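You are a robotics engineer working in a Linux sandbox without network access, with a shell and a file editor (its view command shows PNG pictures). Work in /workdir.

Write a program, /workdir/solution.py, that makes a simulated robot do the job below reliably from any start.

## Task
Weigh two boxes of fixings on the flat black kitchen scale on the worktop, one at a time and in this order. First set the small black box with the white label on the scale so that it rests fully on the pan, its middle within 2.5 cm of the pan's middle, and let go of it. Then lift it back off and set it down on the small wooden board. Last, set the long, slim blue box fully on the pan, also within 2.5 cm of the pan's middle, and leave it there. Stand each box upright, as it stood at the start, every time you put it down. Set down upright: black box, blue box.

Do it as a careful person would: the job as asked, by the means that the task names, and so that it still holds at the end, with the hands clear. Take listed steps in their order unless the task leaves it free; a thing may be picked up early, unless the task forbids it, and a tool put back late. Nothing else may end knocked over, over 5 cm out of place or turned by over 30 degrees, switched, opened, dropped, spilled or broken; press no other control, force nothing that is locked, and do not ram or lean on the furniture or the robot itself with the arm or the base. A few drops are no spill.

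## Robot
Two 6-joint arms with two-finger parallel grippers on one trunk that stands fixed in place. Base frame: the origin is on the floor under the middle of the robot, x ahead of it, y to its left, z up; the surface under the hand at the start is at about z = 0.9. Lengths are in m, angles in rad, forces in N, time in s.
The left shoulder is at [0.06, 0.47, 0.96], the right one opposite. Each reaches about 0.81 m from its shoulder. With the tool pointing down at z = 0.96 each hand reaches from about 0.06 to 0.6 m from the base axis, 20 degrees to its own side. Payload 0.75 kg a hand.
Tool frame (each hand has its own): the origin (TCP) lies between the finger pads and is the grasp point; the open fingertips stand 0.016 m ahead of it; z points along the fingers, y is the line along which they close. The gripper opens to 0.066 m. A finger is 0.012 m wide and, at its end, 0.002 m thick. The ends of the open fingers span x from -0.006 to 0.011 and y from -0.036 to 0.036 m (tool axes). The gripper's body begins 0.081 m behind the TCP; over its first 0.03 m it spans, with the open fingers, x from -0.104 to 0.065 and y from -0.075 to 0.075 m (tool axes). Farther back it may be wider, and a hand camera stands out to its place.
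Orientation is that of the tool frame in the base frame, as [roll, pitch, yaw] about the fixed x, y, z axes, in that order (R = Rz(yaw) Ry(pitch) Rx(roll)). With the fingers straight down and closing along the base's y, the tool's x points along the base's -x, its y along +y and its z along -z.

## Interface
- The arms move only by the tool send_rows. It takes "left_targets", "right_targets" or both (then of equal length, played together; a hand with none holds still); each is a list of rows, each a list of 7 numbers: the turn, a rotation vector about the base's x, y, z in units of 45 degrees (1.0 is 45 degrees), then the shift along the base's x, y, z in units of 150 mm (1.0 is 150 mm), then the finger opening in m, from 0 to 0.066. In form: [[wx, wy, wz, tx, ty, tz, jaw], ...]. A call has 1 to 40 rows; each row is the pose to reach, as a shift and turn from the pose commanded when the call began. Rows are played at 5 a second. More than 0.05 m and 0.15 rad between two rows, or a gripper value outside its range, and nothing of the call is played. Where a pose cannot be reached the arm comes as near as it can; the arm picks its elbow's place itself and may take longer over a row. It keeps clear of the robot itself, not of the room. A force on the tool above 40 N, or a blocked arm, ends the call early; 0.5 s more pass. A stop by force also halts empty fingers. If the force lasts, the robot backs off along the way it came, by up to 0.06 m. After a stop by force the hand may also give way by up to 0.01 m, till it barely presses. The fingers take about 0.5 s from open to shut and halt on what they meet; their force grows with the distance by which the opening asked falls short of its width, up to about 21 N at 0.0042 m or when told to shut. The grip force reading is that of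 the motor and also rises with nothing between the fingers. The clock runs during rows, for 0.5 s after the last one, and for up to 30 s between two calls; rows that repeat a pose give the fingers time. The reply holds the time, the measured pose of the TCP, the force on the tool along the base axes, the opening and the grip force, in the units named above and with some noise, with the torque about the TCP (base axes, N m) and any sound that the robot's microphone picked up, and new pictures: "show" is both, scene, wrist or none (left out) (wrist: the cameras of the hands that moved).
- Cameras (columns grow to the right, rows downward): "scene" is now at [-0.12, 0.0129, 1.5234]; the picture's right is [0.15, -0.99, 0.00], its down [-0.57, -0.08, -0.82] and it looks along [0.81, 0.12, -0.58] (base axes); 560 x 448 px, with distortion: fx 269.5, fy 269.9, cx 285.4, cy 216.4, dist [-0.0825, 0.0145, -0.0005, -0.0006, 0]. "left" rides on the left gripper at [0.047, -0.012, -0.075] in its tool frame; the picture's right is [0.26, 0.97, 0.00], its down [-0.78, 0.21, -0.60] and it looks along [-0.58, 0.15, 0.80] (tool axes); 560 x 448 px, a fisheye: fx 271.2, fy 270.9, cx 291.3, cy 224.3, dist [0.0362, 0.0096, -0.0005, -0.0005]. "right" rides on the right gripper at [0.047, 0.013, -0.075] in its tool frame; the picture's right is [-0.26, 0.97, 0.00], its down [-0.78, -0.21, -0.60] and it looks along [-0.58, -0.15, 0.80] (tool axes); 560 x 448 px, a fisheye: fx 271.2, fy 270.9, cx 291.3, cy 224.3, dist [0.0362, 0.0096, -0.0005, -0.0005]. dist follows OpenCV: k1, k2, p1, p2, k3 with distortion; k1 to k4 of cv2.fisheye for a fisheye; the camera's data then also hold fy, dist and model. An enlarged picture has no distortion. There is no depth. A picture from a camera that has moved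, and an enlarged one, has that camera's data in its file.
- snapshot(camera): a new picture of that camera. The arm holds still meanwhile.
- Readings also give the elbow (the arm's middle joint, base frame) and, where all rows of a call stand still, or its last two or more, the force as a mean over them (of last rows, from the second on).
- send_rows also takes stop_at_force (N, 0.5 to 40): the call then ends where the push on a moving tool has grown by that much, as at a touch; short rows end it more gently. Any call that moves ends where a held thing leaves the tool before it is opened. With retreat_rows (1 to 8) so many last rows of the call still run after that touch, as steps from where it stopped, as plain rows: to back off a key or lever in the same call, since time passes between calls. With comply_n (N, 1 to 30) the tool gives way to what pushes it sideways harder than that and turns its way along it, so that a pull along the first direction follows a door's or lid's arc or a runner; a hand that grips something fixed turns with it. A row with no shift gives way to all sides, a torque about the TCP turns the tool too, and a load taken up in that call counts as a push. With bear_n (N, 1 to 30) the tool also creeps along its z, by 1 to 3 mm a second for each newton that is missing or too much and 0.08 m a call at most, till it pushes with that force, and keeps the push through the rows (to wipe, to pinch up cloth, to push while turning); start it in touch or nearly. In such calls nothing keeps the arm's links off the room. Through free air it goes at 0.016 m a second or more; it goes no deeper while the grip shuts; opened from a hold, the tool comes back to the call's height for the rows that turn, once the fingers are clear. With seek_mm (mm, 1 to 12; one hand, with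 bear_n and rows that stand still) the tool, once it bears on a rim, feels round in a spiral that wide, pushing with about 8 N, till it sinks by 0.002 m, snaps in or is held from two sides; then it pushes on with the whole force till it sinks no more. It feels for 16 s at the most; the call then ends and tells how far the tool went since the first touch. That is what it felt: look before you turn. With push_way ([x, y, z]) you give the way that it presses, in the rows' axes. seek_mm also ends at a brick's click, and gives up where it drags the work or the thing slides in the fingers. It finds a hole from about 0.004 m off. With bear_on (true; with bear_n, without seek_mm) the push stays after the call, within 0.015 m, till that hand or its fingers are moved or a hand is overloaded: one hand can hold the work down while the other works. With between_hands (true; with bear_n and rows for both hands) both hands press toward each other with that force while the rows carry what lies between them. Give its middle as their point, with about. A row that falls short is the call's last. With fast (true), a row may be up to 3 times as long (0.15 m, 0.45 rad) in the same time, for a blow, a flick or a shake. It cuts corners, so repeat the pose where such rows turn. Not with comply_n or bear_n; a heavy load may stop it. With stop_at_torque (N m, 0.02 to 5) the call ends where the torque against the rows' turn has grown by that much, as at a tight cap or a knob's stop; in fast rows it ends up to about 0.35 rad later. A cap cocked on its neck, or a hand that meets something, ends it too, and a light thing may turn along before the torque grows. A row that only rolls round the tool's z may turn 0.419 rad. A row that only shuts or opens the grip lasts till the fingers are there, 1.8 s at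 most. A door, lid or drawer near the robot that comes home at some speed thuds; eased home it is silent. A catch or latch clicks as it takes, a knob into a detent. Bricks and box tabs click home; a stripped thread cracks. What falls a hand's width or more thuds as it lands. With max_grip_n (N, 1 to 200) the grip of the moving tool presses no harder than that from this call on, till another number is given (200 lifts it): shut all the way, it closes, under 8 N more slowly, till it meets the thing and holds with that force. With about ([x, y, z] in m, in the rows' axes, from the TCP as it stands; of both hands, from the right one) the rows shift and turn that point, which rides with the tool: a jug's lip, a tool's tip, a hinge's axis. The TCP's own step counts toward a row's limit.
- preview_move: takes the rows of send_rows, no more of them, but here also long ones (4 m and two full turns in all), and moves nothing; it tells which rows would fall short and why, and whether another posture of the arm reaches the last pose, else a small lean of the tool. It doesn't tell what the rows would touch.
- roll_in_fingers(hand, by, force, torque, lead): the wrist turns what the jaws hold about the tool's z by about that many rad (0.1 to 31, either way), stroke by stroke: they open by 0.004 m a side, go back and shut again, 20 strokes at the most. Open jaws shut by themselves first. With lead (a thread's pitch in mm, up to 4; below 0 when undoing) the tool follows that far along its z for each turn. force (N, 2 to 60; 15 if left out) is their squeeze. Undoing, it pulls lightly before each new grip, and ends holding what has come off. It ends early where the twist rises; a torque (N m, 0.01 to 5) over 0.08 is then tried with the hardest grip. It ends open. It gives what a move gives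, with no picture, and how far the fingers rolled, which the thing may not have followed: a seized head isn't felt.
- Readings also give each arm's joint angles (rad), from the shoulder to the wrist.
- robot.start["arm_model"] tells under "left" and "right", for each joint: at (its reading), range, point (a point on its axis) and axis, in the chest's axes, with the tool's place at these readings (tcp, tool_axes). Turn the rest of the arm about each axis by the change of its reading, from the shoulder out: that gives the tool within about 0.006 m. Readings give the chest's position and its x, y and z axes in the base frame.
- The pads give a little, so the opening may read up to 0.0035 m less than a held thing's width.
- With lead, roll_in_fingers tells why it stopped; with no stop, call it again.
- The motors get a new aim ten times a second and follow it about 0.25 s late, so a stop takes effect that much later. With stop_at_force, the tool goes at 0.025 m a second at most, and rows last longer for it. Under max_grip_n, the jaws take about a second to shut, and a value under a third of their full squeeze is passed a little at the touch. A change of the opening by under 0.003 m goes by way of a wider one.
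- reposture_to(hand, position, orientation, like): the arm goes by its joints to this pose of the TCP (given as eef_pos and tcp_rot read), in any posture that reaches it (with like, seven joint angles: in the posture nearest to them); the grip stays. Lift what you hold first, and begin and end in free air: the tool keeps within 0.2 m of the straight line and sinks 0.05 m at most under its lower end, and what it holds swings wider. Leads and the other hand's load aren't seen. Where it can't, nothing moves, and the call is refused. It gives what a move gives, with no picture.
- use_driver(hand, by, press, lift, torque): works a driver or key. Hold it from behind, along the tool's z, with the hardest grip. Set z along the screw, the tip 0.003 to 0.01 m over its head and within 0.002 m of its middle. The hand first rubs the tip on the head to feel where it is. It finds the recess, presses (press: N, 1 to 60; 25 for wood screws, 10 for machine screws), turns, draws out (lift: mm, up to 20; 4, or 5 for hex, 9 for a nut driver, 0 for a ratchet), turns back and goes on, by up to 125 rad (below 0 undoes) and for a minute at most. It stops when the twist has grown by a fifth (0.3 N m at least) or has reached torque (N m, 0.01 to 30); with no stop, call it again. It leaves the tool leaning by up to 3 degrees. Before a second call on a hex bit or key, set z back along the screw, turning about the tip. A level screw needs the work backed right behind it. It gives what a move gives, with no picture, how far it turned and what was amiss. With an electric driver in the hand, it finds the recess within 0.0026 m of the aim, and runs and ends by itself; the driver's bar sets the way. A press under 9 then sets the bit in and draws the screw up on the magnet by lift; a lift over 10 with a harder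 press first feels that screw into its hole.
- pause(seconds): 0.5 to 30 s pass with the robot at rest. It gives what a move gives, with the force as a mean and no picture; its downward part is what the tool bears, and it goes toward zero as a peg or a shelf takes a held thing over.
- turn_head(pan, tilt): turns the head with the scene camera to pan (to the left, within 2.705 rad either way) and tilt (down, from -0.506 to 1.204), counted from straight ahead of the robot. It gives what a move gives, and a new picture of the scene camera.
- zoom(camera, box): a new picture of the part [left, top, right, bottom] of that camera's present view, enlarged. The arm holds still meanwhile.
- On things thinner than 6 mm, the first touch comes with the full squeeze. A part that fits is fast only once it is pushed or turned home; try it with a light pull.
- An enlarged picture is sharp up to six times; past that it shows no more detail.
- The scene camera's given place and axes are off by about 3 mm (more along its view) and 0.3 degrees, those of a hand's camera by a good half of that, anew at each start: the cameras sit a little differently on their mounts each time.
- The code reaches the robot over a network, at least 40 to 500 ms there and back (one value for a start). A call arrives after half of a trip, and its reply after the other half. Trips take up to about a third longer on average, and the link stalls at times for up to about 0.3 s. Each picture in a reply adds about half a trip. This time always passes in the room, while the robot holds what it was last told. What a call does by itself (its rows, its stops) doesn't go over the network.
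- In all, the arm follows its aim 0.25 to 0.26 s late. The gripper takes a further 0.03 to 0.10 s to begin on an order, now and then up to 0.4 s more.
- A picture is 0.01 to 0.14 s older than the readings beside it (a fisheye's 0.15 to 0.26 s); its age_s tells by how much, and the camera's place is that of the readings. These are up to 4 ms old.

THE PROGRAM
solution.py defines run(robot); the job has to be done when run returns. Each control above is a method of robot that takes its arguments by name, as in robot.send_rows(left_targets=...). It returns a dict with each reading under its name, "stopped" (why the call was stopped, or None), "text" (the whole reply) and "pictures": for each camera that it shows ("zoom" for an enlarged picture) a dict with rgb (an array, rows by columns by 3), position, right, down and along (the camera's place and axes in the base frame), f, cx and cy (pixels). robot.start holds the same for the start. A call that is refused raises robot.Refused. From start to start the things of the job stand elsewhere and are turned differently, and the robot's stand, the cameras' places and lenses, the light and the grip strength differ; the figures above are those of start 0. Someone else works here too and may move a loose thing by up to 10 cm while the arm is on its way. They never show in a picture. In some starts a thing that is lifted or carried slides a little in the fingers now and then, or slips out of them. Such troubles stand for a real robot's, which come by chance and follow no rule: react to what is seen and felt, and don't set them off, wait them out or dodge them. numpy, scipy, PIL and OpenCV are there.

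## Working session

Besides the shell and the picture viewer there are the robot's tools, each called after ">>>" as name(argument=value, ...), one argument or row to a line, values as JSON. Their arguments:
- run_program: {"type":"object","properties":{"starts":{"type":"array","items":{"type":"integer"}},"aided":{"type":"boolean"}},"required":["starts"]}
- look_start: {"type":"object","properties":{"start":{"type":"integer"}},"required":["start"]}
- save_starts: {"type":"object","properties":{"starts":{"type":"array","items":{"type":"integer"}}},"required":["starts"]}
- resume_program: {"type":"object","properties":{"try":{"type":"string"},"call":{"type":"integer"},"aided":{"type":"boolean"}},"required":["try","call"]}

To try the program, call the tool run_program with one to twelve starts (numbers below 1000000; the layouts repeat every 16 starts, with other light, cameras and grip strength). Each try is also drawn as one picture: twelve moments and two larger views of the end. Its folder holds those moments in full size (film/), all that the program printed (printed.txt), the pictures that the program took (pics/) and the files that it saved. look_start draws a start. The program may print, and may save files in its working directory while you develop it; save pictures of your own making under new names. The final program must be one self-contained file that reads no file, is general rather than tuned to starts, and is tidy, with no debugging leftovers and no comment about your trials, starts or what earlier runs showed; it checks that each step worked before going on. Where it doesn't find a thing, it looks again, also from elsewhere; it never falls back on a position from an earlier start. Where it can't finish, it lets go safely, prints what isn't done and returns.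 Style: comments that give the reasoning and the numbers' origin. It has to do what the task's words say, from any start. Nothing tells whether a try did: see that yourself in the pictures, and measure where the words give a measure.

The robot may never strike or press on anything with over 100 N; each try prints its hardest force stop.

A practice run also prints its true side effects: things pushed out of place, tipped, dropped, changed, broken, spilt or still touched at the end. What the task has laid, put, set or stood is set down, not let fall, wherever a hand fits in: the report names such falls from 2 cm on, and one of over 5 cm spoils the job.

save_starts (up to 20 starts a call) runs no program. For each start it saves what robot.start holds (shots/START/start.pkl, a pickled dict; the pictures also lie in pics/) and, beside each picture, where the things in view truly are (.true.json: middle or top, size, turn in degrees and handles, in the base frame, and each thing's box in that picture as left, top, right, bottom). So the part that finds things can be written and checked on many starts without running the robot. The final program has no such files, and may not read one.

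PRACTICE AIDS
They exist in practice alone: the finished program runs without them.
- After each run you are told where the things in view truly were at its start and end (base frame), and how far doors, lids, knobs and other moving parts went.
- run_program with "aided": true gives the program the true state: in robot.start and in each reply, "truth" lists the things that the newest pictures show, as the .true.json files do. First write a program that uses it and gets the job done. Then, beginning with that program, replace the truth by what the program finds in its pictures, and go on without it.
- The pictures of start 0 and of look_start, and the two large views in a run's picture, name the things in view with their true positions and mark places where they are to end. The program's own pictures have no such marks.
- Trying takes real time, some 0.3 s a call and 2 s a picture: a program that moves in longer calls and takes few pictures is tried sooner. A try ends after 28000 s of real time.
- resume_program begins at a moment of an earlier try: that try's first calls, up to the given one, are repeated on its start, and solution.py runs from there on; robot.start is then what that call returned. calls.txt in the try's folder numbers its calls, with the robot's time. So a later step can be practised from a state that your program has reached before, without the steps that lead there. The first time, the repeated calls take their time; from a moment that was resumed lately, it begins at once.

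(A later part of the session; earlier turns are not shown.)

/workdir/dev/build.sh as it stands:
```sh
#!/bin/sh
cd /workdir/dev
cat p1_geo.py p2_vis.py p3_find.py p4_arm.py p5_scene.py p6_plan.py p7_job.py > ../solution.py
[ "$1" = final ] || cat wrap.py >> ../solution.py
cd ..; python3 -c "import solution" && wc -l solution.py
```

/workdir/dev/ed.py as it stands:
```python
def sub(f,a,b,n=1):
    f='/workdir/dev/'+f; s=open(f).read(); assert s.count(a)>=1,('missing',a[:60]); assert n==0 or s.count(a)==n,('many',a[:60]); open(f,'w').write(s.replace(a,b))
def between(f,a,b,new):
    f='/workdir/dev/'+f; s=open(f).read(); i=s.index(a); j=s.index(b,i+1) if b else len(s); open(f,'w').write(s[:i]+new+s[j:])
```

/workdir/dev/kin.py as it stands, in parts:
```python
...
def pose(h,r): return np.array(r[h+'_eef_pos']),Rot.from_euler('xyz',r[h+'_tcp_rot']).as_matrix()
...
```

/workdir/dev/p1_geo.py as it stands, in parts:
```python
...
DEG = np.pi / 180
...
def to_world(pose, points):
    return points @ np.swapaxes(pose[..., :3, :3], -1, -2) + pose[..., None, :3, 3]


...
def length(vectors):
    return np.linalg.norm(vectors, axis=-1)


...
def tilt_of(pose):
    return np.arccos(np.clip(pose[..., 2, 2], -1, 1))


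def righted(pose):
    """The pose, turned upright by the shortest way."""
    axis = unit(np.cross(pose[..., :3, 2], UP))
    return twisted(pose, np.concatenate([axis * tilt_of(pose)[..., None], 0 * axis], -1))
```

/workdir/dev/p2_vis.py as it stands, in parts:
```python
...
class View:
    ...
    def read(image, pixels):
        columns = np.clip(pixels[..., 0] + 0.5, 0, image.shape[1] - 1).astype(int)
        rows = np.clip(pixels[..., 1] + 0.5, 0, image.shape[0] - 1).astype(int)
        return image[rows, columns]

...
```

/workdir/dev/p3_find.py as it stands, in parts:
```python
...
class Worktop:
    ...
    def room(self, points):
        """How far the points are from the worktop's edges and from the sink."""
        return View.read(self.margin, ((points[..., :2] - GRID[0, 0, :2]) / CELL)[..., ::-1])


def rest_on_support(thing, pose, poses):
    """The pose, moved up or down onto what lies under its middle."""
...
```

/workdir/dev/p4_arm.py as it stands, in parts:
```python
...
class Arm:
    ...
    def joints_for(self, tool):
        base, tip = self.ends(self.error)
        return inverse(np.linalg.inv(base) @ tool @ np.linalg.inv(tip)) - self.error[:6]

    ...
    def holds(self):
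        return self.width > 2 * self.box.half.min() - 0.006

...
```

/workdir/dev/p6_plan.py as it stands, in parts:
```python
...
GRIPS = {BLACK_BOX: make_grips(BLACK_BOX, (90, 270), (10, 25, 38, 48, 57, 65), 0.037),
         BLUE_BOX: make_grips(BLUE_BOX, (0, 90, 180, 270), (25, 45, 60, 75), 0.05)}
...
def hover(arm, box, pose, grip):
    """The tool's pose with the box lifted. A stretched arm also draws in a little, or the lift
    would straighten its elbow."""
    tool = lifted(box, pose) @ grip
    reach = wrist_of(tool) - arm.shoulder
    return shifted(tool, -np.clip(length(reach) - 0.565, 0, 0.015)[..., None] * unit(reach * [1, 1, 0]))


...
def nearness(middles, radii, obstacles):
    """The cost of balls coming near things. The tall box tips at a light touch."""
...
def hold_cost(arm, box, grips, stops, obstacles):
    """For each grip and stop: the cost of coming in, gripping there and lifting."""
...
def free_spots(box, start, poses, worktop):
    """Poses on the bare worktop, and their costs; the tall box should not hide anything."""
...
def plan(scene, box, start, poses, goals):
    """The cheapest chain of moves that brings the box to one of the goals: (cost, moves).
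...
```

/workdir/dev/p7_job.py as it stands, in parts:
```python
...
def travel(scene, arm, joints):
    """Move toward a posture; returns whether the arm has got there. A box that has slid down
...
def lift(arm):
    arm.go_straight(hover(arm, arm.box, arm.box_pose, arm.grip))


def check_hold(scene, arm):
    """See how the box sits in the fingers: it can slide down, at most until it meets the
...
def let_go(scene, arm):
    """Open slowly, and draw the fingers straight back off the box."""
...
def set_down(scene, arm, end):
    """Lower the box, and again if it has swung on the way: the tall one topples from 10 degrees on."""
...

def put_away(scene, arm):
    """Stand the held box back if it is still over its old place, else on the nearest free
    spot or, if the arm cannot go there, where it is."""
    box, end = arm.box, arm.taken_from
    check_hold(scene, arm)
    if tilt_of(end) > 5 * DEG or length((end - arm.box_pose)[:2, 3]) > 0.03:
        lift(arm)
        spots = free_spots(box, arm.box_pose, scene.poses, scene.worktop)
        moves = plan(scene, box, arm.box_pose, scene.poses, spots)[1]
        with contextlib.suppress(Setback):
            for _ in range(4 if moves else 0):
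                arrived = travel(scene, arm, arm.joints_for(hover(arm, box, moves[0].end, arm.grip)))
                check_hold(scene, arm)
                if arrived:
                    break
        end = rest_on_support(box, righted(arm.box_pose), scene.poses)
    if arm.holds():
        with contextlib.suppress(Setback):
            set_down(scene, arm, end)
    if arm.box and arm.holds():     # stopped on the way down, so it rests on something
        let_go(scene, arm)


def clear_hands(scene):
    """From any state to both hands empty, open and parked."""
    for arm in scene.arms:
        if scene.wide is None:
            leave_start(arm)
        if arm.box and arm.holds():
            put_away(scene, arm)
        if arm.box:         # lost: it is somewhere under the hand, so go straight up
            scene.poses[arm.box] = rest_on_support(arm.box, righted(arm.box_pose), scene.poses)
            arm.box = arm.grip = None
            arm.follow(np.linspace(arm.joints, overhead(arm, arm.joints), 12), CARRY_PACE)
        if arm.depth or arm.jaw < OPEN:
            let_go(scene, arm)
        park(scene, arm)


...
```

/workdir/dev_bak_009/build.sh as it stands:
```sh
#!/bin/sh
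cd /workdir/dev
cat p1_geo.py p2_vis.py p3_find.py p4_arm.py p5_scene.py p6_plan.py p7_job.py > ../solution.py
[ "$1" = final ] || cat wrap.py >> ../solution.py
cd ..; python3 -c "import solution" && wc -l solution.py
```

```bash
cd /workdir/dev; cat p5_scene.py p6_plan.py; cat wrap.py
```

```text
# ---------------------------------------------------------------------------
# Keeping track of the things with the head camera
# ---------------------------------------------------------------------------

# Pan and tilt of the head: the first shows the whole worktop, the others are for looking again.
HEAD_POSES = ((0.0, 0.75), (0.3, 0.7), (-0.3, 0.7))


class Scene:
    """poses: where the things rest; a box in a hand is not among them.
    set_down: the boxes that a hand has stood where they are, rather than lost there.
    setbacks: how many there have been since the last move that went well."""

    def __init__(self, robot):
        self.robot, self.arms = robot, [Arm(robot, name) for name in ("left", "right")]
        self.poses, self.set_down, self.setbacks = {}, set(), 0
        self.head_error = np.eye(4)
        self.wide = self.worktop = None

    @property
    def strictness(self):
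        """Setback after setback suggests a poor view rather than things that keep moving."""
        return 0.7 ** max(self.setbacks - 1, 0)

    def pose_of(self, box):
        return next((arm.box_pose for arm in self.arms if arm.box is box), self.poses.get(box))

    def without(self, *things):
        return {thing: pose for thing, pose in self.poses.items() if thing not in things}

    def cover_robot(self, view, arms):
        for arm in arms:
            view.cover_balls(arm.balls(arm.joints), BALL_RADII + 0.012)
            if arm.box:
                view.cover_thing(arm.box, arm.box_pose, 0.01)
        return view

    def head_view(self, picture):
        return self.cover_robot(View(picture, camera_pose(picture) @ self.head_error), self.arms)

    def wide_view(self, pan, tilt):
        self.wide = self.head_view(self.robot.turn_head(pan=pan, tilt=tilt)["pictures"]["scene"])
        return self.wide

    def locate_hand(self, arm, poses, view=None):
        """Learn from the hand's camera where the hand truly is among these things."""
        view = self.cover_robot(view or arm.view(), [other for other in self.arms if other is not arm])
        if arm.box:
            view.cover_thing(arm.box, arm.box_pose, 0.002)
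        return arm.locate(view, poses, dict.fromkeys(poses, spread(0, 1, 0.002, 0)))

    def close_view(self):
        """An enlarged picture of just the things; a pixel is about a millimetre in it."""
        pixels = self.wide.project(np.concatenate([to_world(pose, thing.corners)
                                                   for thing, pose in self.poses.items()]))
        size = np.array(self.wide.covered.shape[::-1])
        half = size * np.clip((np.ptp(pixels, axis=0) / size).max() / 2 + 0.03, 0.15, 0.5)
        middle = np.clip((pixels.min(0) + pixels.max(0)) / 2, half, size - half)
        box = [int(value) for value in (*(middle - half), *(middle + half))]
        return self.head_view(self.robot.zoom(camera="scene", box=box)["pictures"]["zoom"])

    def orient(self, view):
        """Only a close picture tells the two ends of the board and of the black box apart,
        and shows for sure whether a box leans."""
        for thing in self.without(SCALE):
            poses = self.poses[thing] @ make_pose(turn(2, [0, np.pi]), np.zeros(3))
            fits = [Fit(view, {**self.poses, thing: pose}, {thing: spread(0, 2, 0.005, 0)}) for pose in poses]
            if thing in BOXES and self.worktop:
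                fits += [or_leaning(view, thing, fit) for fit in fits]
            best = max(fits, key=lambda fit: fit.merit(thing))
            if best.merit(thing) > max(fits[0].merit(thing), 0) + 20:
                self.poses = best.poses

    def calibrate(self, view):
        """The things' known sizes tell how the head camera sits, above all how high."""
        before = view.pose
        in_camera_axes = block_diag(before[:3, :3], before[:3, :3])
        fit = Fit(view, self.poses, dict.fromkeys(self.poses, spread(0, 1.5, 0.003, 0)),
                  in_camera_axes @ spread(0.2, 0.2, 0.002, 0.007))
        if fit.share(*self.poses) > 0.6:
            self.poses = fit.poses
            self.head_error = self.head_error @ np.linalg.inv(before) @ view.pose

    def compare(self, view):
        """The refined poses of the things that are still in their places, or hidden by an arm.
        By chance, up to a third of a thing's edges may match where it is not."""
        poses = dict(self.poses)
        for thing, pose in self.poses.items():
            near, far = (Fit(view, self.poses, {thing: spread(0, yaw, across, 0)})
                         for yaw, across in ((2, 0.003), (6, 0.015)))
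            fit = far if far.share(thing) > near.share(thing) + 0.12 and far.found[thing] > near.found[thing] else near
            if near.seen[thing] > 0.2 * view.picture["f"]:      # about 0.16 m of edge
                poses[thing] = fit.poses[thing]
                if (fit.share(thing) < 0.5 * self.strictness
                        or thing.apart(pose, poses[thing]) > 0.012 / self.strictness):
                    del poses[thing]
        return poses

    def disturbed(self):
        """Has someone moved a thing?"""
        return len(self.compare(self.close_view())) < len(self.poses)

    def track(self):
        """Refine the poses; returns the things that have to be searched for."""
        view = self.close_view()
        self.orient(view)
        if self.worktop is None:
            self.calibrate(view)
        poses = self.compare(view)
        self.poses.update(poses)
        return [thing for thing in THINGS if thing in self.poses and thing not in poses]

    def find(self, view, things):
        """Search a picture for these things; returns those not found."""
        poses = self.without(*things)
        for thing in things:
            fit = search(view, thing, poses)
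            if thing in BOXES and self.worktop and (fit is None or fit.share(thing) < 0.8):
                fits = fit and or_leaning(view, thing, fit), search(view, thing, poses, fallen=True)
                fit = max(filter(None, fits), key=lambda fit: fit.merit(thing), default=None)
            if fit and fit.share(thing) > 0.6 and fit.found[thing] > 0.17 * view.picture["f"]:
                poses[thing] = fit.poses[thing]
        self.poses.update(poses)
        return [thing for thing in things if thing not in poses]

    def refresh(self, from_scratch=False):
        """Bring all poses up to date. What is missing is looked for with the head turned
        several ways, then with the cameras of the hands."""
        if from_scratch and self.worktop:
            view = self.wide_view(*HEAD_POSES[0])
            for thing in THINGS:
                self.find(view, [thing])
        missing = self.track() if self.worktop else THINGS
        for viewpoint in (*HEAD_POSES, *self.arms):
            if missing:
                view = (self.wide_view(*viewpoint) if viewpoint in HEAD_POSES
                        else self.locate_hand(viewpoint, self.without(*missing)).view)
                missing = self.find(view, missing) or self.track()
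        if missing:
            raise Setback("the " + " and the ".join(thing.name for thing in missing) + " cannot be found")
        self.worktop = self.worktop or Worktop(self.head_view(self.wide.picture), self.poses)


# ---------------------------------------------------------------------------
# Planning. Neither hand reaches everywhere, so a box may have to be stood on the worktop
# in between for the other hand to take over. A cost of 1 weighs like one such extra move.
# ---------------------------------------------------------------------------

IMPOSSIBLE = 20
STAND_OFF = 0.085               # back along the fingers; their tips then clear the box by 2.5 cm
CARRY_Z = WORKTOP_Z + 0.042     # a carried box's foot: low, but well over the scale and the board
OVERHEAD_Z = 1.165              # 2.5 cm over the top of the blue box when it stands on the scale
PAN_MIDDLE, PAN_HALF = np.array([0, 0.018]), np.array([0.073, 0.070])   # in the scale's axes

Move = namedtuple("Move", "arm box grip start end")


def make_grips(box, headings, leans, depth):
    """Tool poses in the box's axes that pinch it over its middle, so that it hangs upright."""
    rot = np.array([turn(2, heading * DEG) @ turn(1, np.pi - lean * DEG)
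                    for heading in headings for lean in leans])
    return make_pose(rot, (box.half[2] - depth) * UP - rot @ PINCH)


# The fingers span only the black box's narrow side, but either side of the blue one.
# They reach well down, so that a box that slides until it lands on a rim is still between them.
GRIPS = {BLACK_BOX: make_grips(BLACK_BOX, (90, 270), (10, 25, 38, 48, 57, 65), 0.037),
         BLUE_BOX: make_grips(BLUE_BOX, (0, 90, 180, 270), (25, 45, 60, 75), 0.05)}


def backed(tool, distance):
    return shifted(tool, -distance * tool[..., :3, 2])


def lifted(box, pose):
    return shifted(pose, (CARRY_Z - box.lowest(pose))[..., None] * UP)


def hover(arm, box, pose, grip):
    """The tool's pose with the box lifted. A stretched arm also draws in a little, or the lift
    would straighten its elbow."""
    tool = lifted(box, pose) @ grip
    reach = wrist_of(tool) - arm.shoulder
    return shifted(tool, -np.clip(length(reach) - 0.565, 0, 0.015)[..., None] * unit(reach * [1, 1, 0]))


def ramp(value, good, bad):
    """A cost that is 0 up to a good value, 1 at a bad one, and soars beyond."""
    share = np.maximum((value - good) / (bad - good), 0)
    return share ** 2 + 100 * np.maximum(share - 1, 0)


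def nearness(middles, radii, obstacles):
    """The cost of balls coming near things. The tall box tips at a light touch."""
    cost = 0
    for thing, pose in obstacles.items():
        good, bad = {BLUE_BOX: (0.06, 0.015), BLACK_BOX: (0.035, 0.008)}.get(thing, (0.022, 0.004))
        cost = cost + ramp((thing.distance(pose, middles) - radii).min(-1), good, bad)
    return cost


def joint_cost(joints):
    margin = np.minimum(joints - JOINT_LOW, JOINT_HIGH - joints)
    return ramp(margin, np.array([0.3, 0.1, 0.42, 0.3, 0.35, 0.3]), 0) @ [0.4, 0.4, 2.0, 0.4, 0.8, 0.4]


def posture_cost(arm, joints, obstacles):
    middles = arm.balls(joints)
    x, y, z = np.moveaxis(middles, -1, 0)
    # The free space: over the worktop, little wider than the robot, short of the back wall,
    # under the wall cupboards, and in front of the robot's own neck.
    free = np.minimum.reduce([z - WORKTOP_Z + 0.1 * (x < 0.2), 0.6 - np.abs(y), 0.85 - x,
                              np.maximum(0.55 - x, 1.35 - z), np.maximum(x, np.abs(y) - 0.2)])
    return (joint_cost(joints) + ramp((free - BALL_RADII).min(-1), 0.022, 0.004)
            + nearness(middles, BALL_RADII, obstacles))


def park_posture(arm):
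    """High and to the side, out of the head camera's way, with the hand's camera on the things."""
    tool = make_pose(turn(2, -arm.side * 55 * DEG) @ turn(1, 155 * DEG), [0.30, 0.38 * arm.side, 1.19])
    return inverse(shifted(tool, -arm.shoulder))


def overhead(arm, joints):
    """The posture, raised at shoulder and elbow until the whole hand is higher than all the things."""
    changes = np.array(list(itertools.product(np.arange(0, -0.9, -0.025), np.arange(-14, 7) * 0.05)))
    raised = joints + changes @ np.eye(6)[1:3]
    lowest = (arm.balls(raised)[..., 2] - BALL_RADII)[:, :len(HAND_BALLS)].min(1)
    moved = length(arm.pose_at(raised)[:, :3, 3] - arm.pose_at(joints)[:3, 3])
    return raised[np.argmin(posture_cost(arm, raised, {}) + 100 * np.maximum(OVERHEAD_Z - lowest, 0) + 10 * moved)]


def hold_cost(arm, box, grips, stops, obstacles):
    """For each grip and stop: the cost of coming in, gripping there and lifting."""
    tool = stops @ grips[:, None]
    joints = arm.joints_for(np.stack([tool, backed(tool, STAND_OFF), hover(arm, box, stops, grips[:, None])]))
    cost = joint_cost(joints).max(0)
    likely = cost < IMPOSSIBLE
    cost[likely] = np.max([posture_cost(arm, part[likely], obstacles) for part in joints], 0)
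    # The more the hand leans, the lower its camera hangs beside a box that slips out.
    return cost + 0.1 * (1 + grips[:, None, 2, 2])


def stand(box, points, like, poses):
    """Upright poses of the box over these points, at every 20 degrees from its present heading."""
    rot = turn(2, np.arange(0, 360, 20) * DEG + np.arctan2(like[1, 0], like[0, 0]))
    return rest_on_support(box, make_pose(rot, points[:, None]).reshape(-1, 4, 4), poses)


def seat(box, pose, plate, plate_pose):
    """How far a box is from the middle of the pan or the board, and how far inside its rim."""
    middle, half = (PAN_MIDDLE, PAN_HALF) if plate is SCALE else (0, plate.half[:2])
    corners = to_local(plate_pose, to_world(pose, box.corners))[..., :2] - middle
    return length(corners.mean(-2)), (half - np.abs(corners)).min((-1, -2))


def goals_on(plate, box, start, poses):
    """Poses on the pan or the board, and their costs. Of the 2.5 cm that the task allows on
    the pan, half is kept for errors."""
    steps = np.arange(-1, 2) * 0.008 if plate is SCALE else np.arange(-4, 5) * 0.014
    offsets = np.array(list(itertools.product(steps, steps, [0])))
    offsets[:, :2] += PAN_MIDDLE * (plate is SCALE)
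    goals = stand(box, to_world(poses[plate], offsets), start, poses)
    off, inside = seat(box, goals, plate, poses[plate])
    cost = ramp(off, 0, 0.012) if plate is SCALE else (off / 0.022) ** 2
    others = {thing: pose for thing, pose in poses.items() if thing in BOXES}
    return goals, cost + ramp(inside, 0.015, 0.005) + nearness(to_world(goals, box.rim), 0, others)


def free_spots(box, start, poses, worktop):
    """Poses on the bare worktop, and their costs; the tall box should not hide anything."""
    points = GRID[::3, ::3].reshape(-1, 3)
    points = points[(worktop.room(points) > 0.05) & (points[:, 0] < 0.72) & (np.abs(points[:, 1]) < 0.42)]
    spots = stand(box, points, start, {})
    middles = spots[:, :3, 3]
    cost = ramp(worktop.room(middles), 0.10, 0.045) + nearness(to_world(spots, box.rim), 0, poses)
    for thing, pose in poses.items():
        if BLUE_BOX in (thing, box):
            to_spot, to_thing = (middles - worktop.eye)[:, :2], (pose[:3, 3] - worktop.eye)[:2]
            in_front = (length(to_spot) < length(to_thing)) == (box is BLUE_BOX)
            cost += 0.5 * in_front * (length(unit(to_spot) - unit(to_thing)) < 0.1)
    return spots, cost


def plan(scene, box, start, poses, goals):
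    """The cheapest chain of moves that brings the box to one of the goals: (cost, moves).
    poses: all other things.  goals: poses and their costs."""
    holder = next((arm for arm in scene.arms if arm.box is box), None)
    groups = [(start[None], np.zeros(1)), free_spots(box, start, poses, scene.worktop), goals]
    stops, stop_cost = (np.concatenate([group[k][group[1] < IMPOSSIBLE] for group in groups]) for k in (0, 1))
    is_goal = np.arange(len(stops)) >= len(stops) - (goals[1] < IMPOSSIBLE).sum()
    way = twist_between(start, stops)
    onward = length(stops[:, :3, 3] - goals[0][goals[1].argmin(), :3, 3])
    stop_cost += 0.1 * length(way[:, :3]) + length(way[:, 3:]) + onward * ~is_goal
    stop_cost[0] = np.inf

    # A hold is an arm, a grip, and the side on which the arm passes the tall box: to change
    # sides with a load it would have to rise over that box.
    grips = np.concatenate([GRIPS[box], [holder.grip]]) if holder else GRIPS[box]
    holds, costs = [], []
    for arm in scene.arms:
        cost = hold_cost(arm, box, grips, stops, poses)
        to_tall = poses[BLUE_BOX][:3, 3] - arm.shoulder if BLUE_BOX in poses else np.zeros(3)
        sides = np.cross(to_tall, wrist_of(stops @ grips[:, None]) - arm.shoulder)[..., 2]
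        for side in (-1, 1):
            holds += [(arm, grip) for grip in grips]
            costs.append(cost + 2 * (side * sides < 0) * (length(to_tall) < 0.62))
    costs = np.concatenate(costs)
    # What has failed twice is not tried in quite the same way again.
    costs += (1 - scene.strictness) * np.random.default_rng(scene.setbacks).random((len(holds), 1))
    if holder:
        costs[:, 0] = [0 if arm is holder and np.array_equal(grip, holder.grip) else np.inf for arm, grip in holds]

    best = IMPOSSIBLE, []
    for _ in range(8):
        total, chain = cheapest_chain(costs, stop_cost, is_goal)
        if total > best[0] - 0.3:
            break
        moves = [Move(holds[hold][0], box, holds[hold][1], stops[here], stops[there]) for hold, here, there in chain]
        tight = [carry_cost(scene, move, poses) for move in moves]
        if total + 2 * sum(tight) < best[0]:
            best = total + 2 * sum(tight), moves
        # Try for better, with the tightest move made dearer, and those that are much like it.
        hold, here, there = chain[np.argmax(tight)]
        same_arm = [arm is holds[hold][0] for arm, _ in holds]
        costs[hold, here] += 1
        costs[np.ix_(same_arm, box.apart(stops, stops[there]) < 0.05)] += 0.5
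    return best


def cheapest_chain(costs, stop_cost, is_goal):
    """From stop 0 to a goal in up to four moves: the cost, and (hold, stop, next stop) of each."""
    to_go = np.where(is_goal, 0, np.inf)
    for _ in range(4):
        finish = costs + stop_cost + to_go
        through = 1 + costs + finish.min(1)[:, None]
        to_go = np.where(is_goal, 0, through.min(0))
    chain, here = [], 0
    while to_go[0] < IMPOSSIBLE and not is_goal[here]:
        hold = through[:, here].argmin()
        chain.append((hold, here, finish[hold].argmin()))
        here = chain[-1][2]
    return to_go[0], chain


def carry_cost(scene, move, poses):
    arm, box, grip, start, end = move
    ends = arm.joints_for(hover(arm, box, np.array([start, end]), grip))
    return route(scene, arm, *ends, poses, box, grip)[1]


def route(scene, arm, start, end, poses, box=None, grip=None):
    """A way between two postures, as joint angles, and the cost of its tightest spot. It is a
    cubic curve whose two inner control points are improved by random trial. A carried box
    is kept upright and as low as may be."""
    share = np.linspace(0, 1, 25)[:, None]
    bulges = np.c_[3 * share * (1 - share) ** 2, 3 * share ** 2 * (1 - share)]

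    def rate(controls):
        detour = bulges @ controls
        joints = start + share * (end - start) + detour[..., :6]
        cost = 0
        if box:
            pose = arm.pose_at(joints) @ np.linalg.inv(grip)
            if tilt_of(pose[0, 0]) < 20 * DEG:
                level = righted(pose)
                pose = shifted(level, wrist_of(pose @ grip) - wrist_of(level @ grip))
            rise = np.maximum(detour[..., 6], 0)
            pose = shifted(lifted(box, pose), rise[..., None] * UP)
            joints = arm.joints_for(pose @ grip)
            cost = (nearness(to_world(pose, box.rim), 0, poses) + 15 * rise
                    + np.clip(1 - scene.worktop.room(pose[..., :3, 3]) / 0.06, 0, 1))
        cost = cost + posture_cost(arm, joints, poses)
        steps = np.abs(np.diff(joints, axis=1))
        travel = length(steps * [0.5, 0.5, 0.35, 0.15, 0.2, 0.1]).sum(1)
        # A way may begin or end in a tight spot; only what goes beyond that counts against it.
        worst = cost.max(1) - cost[:, [0, -1]].max(1) + ramp(steps.max((1, 2)), 0.3, 0.6)
        return 3 * cost.mean(1) + 0.3 * worst + 2 * travel, worst, joints

    random = np.random.default_rng(0)
    best = np.zeros((1, 2, 7))
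    for width in (1, 0.6, 0.35, 0.2, 0.1):
        noise = random.standard_normal((200, 2, 7)) * random.random((200, 1, 1))
        controls = np.concatenate([best, best[random.integers(len(best), size=200)]
                                   + width * noise * [0.8, 0.9, 0.9, 0.6, 0.8, 0.6, 0.2]])
        total, worst, joints = rate(controls)
        order = np.argsort(total)
        best = controls[order[:8]]
    return joints[order[0]], worst[order[0]]


def next_move(scene, box, plate):
    """The first move toward standing the box on the plate. If the tall box is much in the way,
    that is a move that sets it aside."""
    def plan_among(others, start, plate):
        return plan(scene, box, start, others, goals_on(plate, box, start, others))

    cost, moves = plan_among(scene.without(box), scene.pose_of(box), plate)
    if box is BLACK_BOX and box in scene.poses and cost > 3:
        free_cost, wanted = plan_among(scene.without(*BOXES), scene.poses[box], plate)
        if wanted and free_cost < cost - 1.8:
            if plate is SCALE:
                wanted += plan_among(scene.without(*BOXES), wanted[-1].end, BOARD)[1]
            moves = moves_aside(scene, wanted) or moves
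    if not moves:
        raise Setback(f"no way is found to bring the {box.name} to the {plate.name}")
    return moves[0]


def moves_aside(scene, wanted):
    """Moves that take the blue box out of the way of the wanted ones, if possible to a spot
    from which one move brings it to the pan."""
    start, others = scene.poses[BLUE_BOX], scene.without(BLUE_BOX)
    spots, cost = free_spots(BLUE_BOX, start, others, scene.worktop)
    for move in wanted:
        way = np.linspace(*move.arm.joints_for(np.array([move.start, move.end]) @ move.grip), 8)
        swept = to_world(move.arm.pose_at(way) @ np.linalg.inv(move.grip), move.box.rim)
        cost += 2 * nearness(move.arm.balls(way).reshape(-1, 3), np.tile(BALL_RADII, 8), {BLUE_BOX: spots})
        cost += 2 * nearness(swept.reshape(-1, 3), 0, {BLUE_BOX: spots})
    plates = scene.without(*BOXES)
    from_spot, onto_pan = (np.concatenate([hold_cost(arm, BLUE_BOX, GRIPS[BLUE_BOX], stops, plates) for arm in scene.arms])
                           for stops in (spots, goals_on(SCALE, BLUE_BOX, start, plates)[0]))
    cost += np.minimum((from_spot + onto_pan.min(1)[:, None]).min(0), 1.5)
    return plan(scene, BLUE_BOX, start, others, (spots, cost))[1]




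# ======================= development wrapper =======================
import pickle, time, traceback, sys
np.set_printoptions(precision=1, suppress=True, linewidth=200)
TN = {'brad box': BLACK_BOX, 'shim box': BLUE_BOX, 'kitchen scale': SCALE, 'veneered panel': BOARD}
UU = np.array([1 / DEG] * 3 + [1000] * 3)
DBG = dict(n=0, log=[], truth={}, pics=0, t=0, fits=[], scene=None, quiet=False)
LINES = []
def say(*a): LINES.append(f"[{DBG['n']} {DBG['t']:.0f}s] " + ' '.join(map(str, a)))
def pp(p): return f"({p[0,3]*1e3:.1f},{p[1,3]*1e3:.1f},{p[2,3]*1e3:.1f}) yaw {np.arctan2(p[1,0],p[0,0])/DEG:.1f} tilt {tilt_of(p)/DEG:.1f}"
class Proxy:
    def __init__(s, r): s.r = r; s.start = r.start; s.Refused = r.Refused; s.see(r.start)
    def see(s, reply):
        for t in reply.get('truth') or []:
            if t['name'] in TN and 'centre' in t:
                v = (tuple(t['centre']), t.get('yaw'), t.get('tilt'))
                if DBG['truth'].get(t['name']) != v: say('      TRUTH', TN[t['name']].name, *v)
                DBG['truth'][t['name']] = v
    def __getattr__(s, name):
        def call(**kw):
            reply = getattr(s.r, name)(**kw); DBG['n'] += 1; DBG['t'] = reply.get('time', DBG['t'])
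            DBG['log'].append((DBG['n'], name, kw, {k: v for k, v in reply.items() if k != 'pictures'}))
            if reply.get('stopped'): say('STOPPED', reply['stopped'])
            for line in reply.get('text', '').split('\n'):
                if 'sound' in line or 'hear' in line: say('SOUND', line)
            s.see(reply); return reply
        return call
def overlay(view, poses, things, tag):
    im = (255 * (np.asarray(view.picture['rgb']) / 255.) ** .7).astype(np.uint8); im[view.covered > 0, 0] //= 2
    for t in things:
        _, px, n, _, con, _, seen = view.outline(t, poses[t], poses)
        if not seen.any(): continue
        m, ok = view.nearest_edges(px[seen], n[seen], con[seen], 2.5)
        for p, g in zip(px[seen], ok & (abs(m) < 1.5)): cv2.circle(im, tuple(np.round(p * 16).astype(int).tolist()), 18, (0, 255, 0) if g else (255, 0, 0), -1, cv2.LINE_AA, 4)
    cv2.putText(im, f"{DBG['n']} {tag}", (5, 16), 0, .5, (255, 255, 0), 1)
    cv2.imwrite(f"o_{DBG['n']:03d}_{tag}.jpg", im[..., ::-1])
_fit = Fit.__init__
def fit_init(self, view, poses, spreads, camera_spread=None, pivot=None):
    who = sys._getframe(1).f_code.co_name; pose0 = view.pose; poses0 = dict(poses)
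    _fit(self, view, poses, spreads, camera_spread, pivot)
    if who == '<genexpr>': who = sys._getframe(2).f_code.co_name
    if who in ('search', 'orient', '<listcomp>', 'or_leaning'): return
    if who == 'fit_after':
        DBG.setdefault('hold', []).append((self, view.covered)); who = 'check_hold'
        if len(DBG['hold']) > 1: return
    if who == 'compare' and list(spreads.values())[0][3, 3] > .01 and self.strain < .5: return
    DBG['fits'].append(dict(n=DBG['n'], who=who, picture=view.picture, covered=np.packbits(view.covered), pose=pose0, poses={t.name: p for t, p in poses0.items()},
                            spreads={t.name: p for t, p in spreads.items()}, camera_spread=camera_spread, pivot=pivot, truth=dict(DBG['truth'])))
    say('   fit', who, ' '.join(f"{t.name[:4]} {self.share(t):.2f}/{self.seen[t]:.0f}" for t in spreads), f"strain {self.strain:.1f}",
        self.twist * UU if camera_spread is not None else '', *[twist_between(poses0[t], self.poses[t]) * UU for t in spreads if len(spreads) == 1 and t is not FINGERS])
    overlay(view, self.poses, list(self.poses) if who == 'compare' else list(spreads), who)
Fit.__init__ = fit_init
def traced(name, after=None):
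    f = globals()[name]
    def g(*a, **k):
        if not after: say(name)
        r = f(*a, **k)
        if after: say(name, after(r, *a))
        return r
    globals()[name] = g
def desc(m):
    t0, t1 = m.start @ m.grip, m.end @ m.grip
    az = lambda t: round(np.arctan2(t[1, 2], t[0, 2]) / DEG)
    return f"{m.arm.name} {m.box.name[:4]} lean {round(180-tilt_of(t0)/DEG)} az {az(t0)}->{az(t1)} {m.start[:2,3]*1e3}->{m.end[:2,3]*1e3}"
traced('plan', lambda r, *a: f"{r[0]:.2f} " + ' | '.join(desc(m) for m in r[1]))
traced('pick', lambda r, sc, arm, *a: f"width {arm.width} box {pp(arm.box_pose)}")
def after_hold(r, sc, arm):
    fits = DBG.pop('hold'); fit, cov = max(fits, key=lambda f: f[0].merit(arm.box)); b = arm.box
    keep = r.covered; r.covered = cov; overlay(r, fit.poses, [b], 'check_hold'); r.covered = keep
    return f"HOLD {b.name[:4]} {fit.share(b):.2f}/{fit.seen[b]:.0f} apart {b.apart(fits[0][0].first_poses[b], arm.box_pose)*1e3:.0f} width {arm.width} box {pp(arm.box_pose)} foot {b.lowest(arm.box_pose)*1e3:.0f}"
traced('check_hold', after_hold)
traced('or_leaning', lambda r, v, b, f: f"{b.name[:4]} {f.share(b):.2f} -> {r.share(b):.2f} {pp(r.poses[b])}" if r is not f else 'no')
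traced('lower', lambda r, *a: f"box {pp(a[-2].box_pose)} wanted {pp(a[-1])}")
traced('sight', lambda r, sc, arm, *a: f"{r is not None} " + (f"held {pp(arm.box_pose)}" if arm.box else ''))
traced('is_placed', lambda r, sc, box, plate: f"{r} {box.name} {plate.name} {np.array(seat(box, sc.poses[box], plate, sc.poses[plate]))*1e3}")
traced('route', lambda r, *a: f'{r[1]:.2f} q3 {r[0][:,2].min():.2f} q5 {r[0][:,4].min():.2f}')
traced('search', lambda r, v, t, *a: f"{t.name} {pp(r.poses[t])} share {r.share(t):.2f}/{r.seen[t]:.0f} merit {r.merit(t):.0f}" if r else 'none')
_refresh = Scene.refresh
def refresh(self, *a, **k):
    r = _refresh(self, *a, **k); say('refresh', r, '; '.join(f"{t.name[:4]} {pp(p)}" for t, p in self.poses.items())); return r
Scene.refresh = refresh
_sb = Setback.__init__
def sb(self, *a): say('SETBACK', *a); _sb(self, *a)
Setback.__init__ = sb
_run = run
def run(robot):
    try: _run(Proxy(robot))
    except SystemError: pass
    except Exception: traceback.print_exc(file=sys.stdout)
    say('END cpu', round(time.process_time()))
    open('trace.txt', 'w').write('\n'.join(LINES) + '\n')
    for l in LINES:
        if any(k in l for k in ('STOPPED', 'SOUND')): print(l[:130])
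    pickle.dump((DBG['log'], DBG['fits']), open('log.pkl', 'wb'))
```

```bash
cd /workdir/dev; cat ed.py; cp p7_job.py /tmp/p7_before.py
python3 - <<'EOF'
s=open('p7_job.py').read()
a=s.index('def put_away'); b=s.index('def clear_hands')
new='''def is_free(scene, box, pose):
    """May the box be left at this pose on the worktop, and can it be gripped there again?"""
    return (scene.worktop.room(pose[:3, 3]) > 0.06 and nearness(to_world(pose, box.rim), 0, scene.poses) < 0.7
            and any(hold_cost(arm, box, GRIPS[box], pose[None], scene.poses).min() < 2 for arm in scene.arms))


def put_away(scene, arm):
    """A poorly held box is carried as little as may be: it is stood back if it is still over
    its old place, else right where it is or, failing that, on the nearest free spot."""
    check_hold(scene, arm)
    box, end = arm.box, rest_on_support(arm.box, righted(arm.box_pose), {})
    if tilt_of(arm.taken_from) < 5 * DEG and length((arm.taken_from - end)[:2, 3]) < 0.03:
        end = arm.taken_from
    elif not is_free(scene, box, end):
        lift(arm)
        spots = free_spots(box, arm.box_pose, scene.poses, scene.worktop)
        moves = plan(scene, box, arm.box_pose, scene.poses, spots)[1]
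        with contextlib.suppress(Setback):
            for _ in range(4 if moves else 0):
                arrived = travel(scene, arm, arm.joints_for(hover(arm, box, moves[0].end, arm.grip)))
                check_hold(scene, arm)
                if arrived:
                    break
        end = rest_on_support(box, righted(arm.box_pose), scene.poses)
    if arm.holds():
        with contextlib.suppress(Setback):
            set_down(scene, arm, end)
    if arm.box and arm.holds():     # stopped on the way down, so it rests on something
        let_go(scene, arm)


'''
open('p7_job.py','w').write(s[:a]+new+s[b:])
EOF
./build.sh; ls /workdir; cat ev.py
```

```text
def sub(f,a,b,n=1):
    f='/workdir/dev/'+f; s=open(f).read(); assert s.count(a)>=1,('missing',a[:60]); assert n==0 or s.count(a)==n,('many',a[:60]); open(f,'w').write(s.replace(a,b))
def between(f,a,b,new):
    f='/workdir/dev/'+f; s=open(f).read(); i=s.index(a); j=s.index(b,i+1) if b else len(s); open(f,'w').write(s[:i]+new+s[j:])
1604 solution.py
dev
dev_bak_009
pics
runs
shots
solution.py
start0
tab.py
"""event summary of runs: python3 ev.py 009"""
import sys,re,glob,numpy as np
for d in sorted(glob.glob(f'/workdir/runs/{sys.argv[1]}_start*'),key=lambda d:int(d.split('start')[-1])):
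    out=[]; last={}; held=None; lo={}
    for l in open(d+'/trace.txt'):
        n=l.split()[0][1:]
        if m:=re.search(r'TRUTH (\w+).* \((.*)\) (\S+) (\S+)',l):
            p=np.array(eval(m[2]))
            if m[1] in last and not held and np.linalg.norm(p-last[m[1]])>.008 or m[1] in('scale','board') and m[1] in last and np.linalg.norm(p-last[m[1]])>.004: out.append(f'{n}:MOVED {m[1]} {((p-last[m[1]])*1e3).round()}')
            last[m[1]]=p
        if ' pick ' in l: held=True
        if ' lower ' in l: held=False
        if m:=re.search(r'HOLD (\w+) (\S+)/(\d+) apart (\S+).* tilt (\S+) foot (\d+)',l):
            if float(m[4])>4 or float(m[2])<.75: out.append(f'{n}:hold {m[1]} {m[2]}/{m[3]} apart {m[4]} tilt {m[5]} foot {m[6]}')
        if 'or_leaning' in l and '->' in l: out.append(n+':'+l.split('] ')[1].strip())
        if m:=re.search(r'fit (locate|compare)',l):
            for a,b,c in re.findall(r'(\w{4}) (\d\.\d\d)/(\d+)',l):
                if int(c)>150: k=m[1][0]+a; lo[k]=min(lo.get(k,(1,"")),(float(b),n))
        if 'SETBACK' in l or 'STOPPED' in l or 'SOUND' in l: out.append(n+':'+l.split('] ')[1].strip()[:75])
    print(d.split('start')[-1],' | '.join(out),' '.join(f'{k}={v[0]}@{v[1]}' for k,v in lo.items() if v[0]<.62))
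```

```bash
cd /workdir/dev; python3 - <<'EOF'
from ed import *
between('p7_job.py','def is_free','def put_away','''def is_free(scene, arm, pose):
    """Is there room to leave the held box at this pose on the worktop, and to grip it anew?"""
    costs = hold_cost(arm, arm.box, np.concatenate([[arm.grip], GRIPS[arm.box]]), pose[None], scene.poses)
    return (max(costs[0, 0], costs[1:].min()) < 2 and scene.worktop.room(pose[:3, 3]) > 0.06
            and nearness(to_world(pose, arm.box.rim), 0, scene.poses) < 0.7)


''')
sub('p7_job.py','is_free(scene, box, end)','is_free(scene, arm, end)')
EOF
./build.sh
```

```text
1605 solution.py
```

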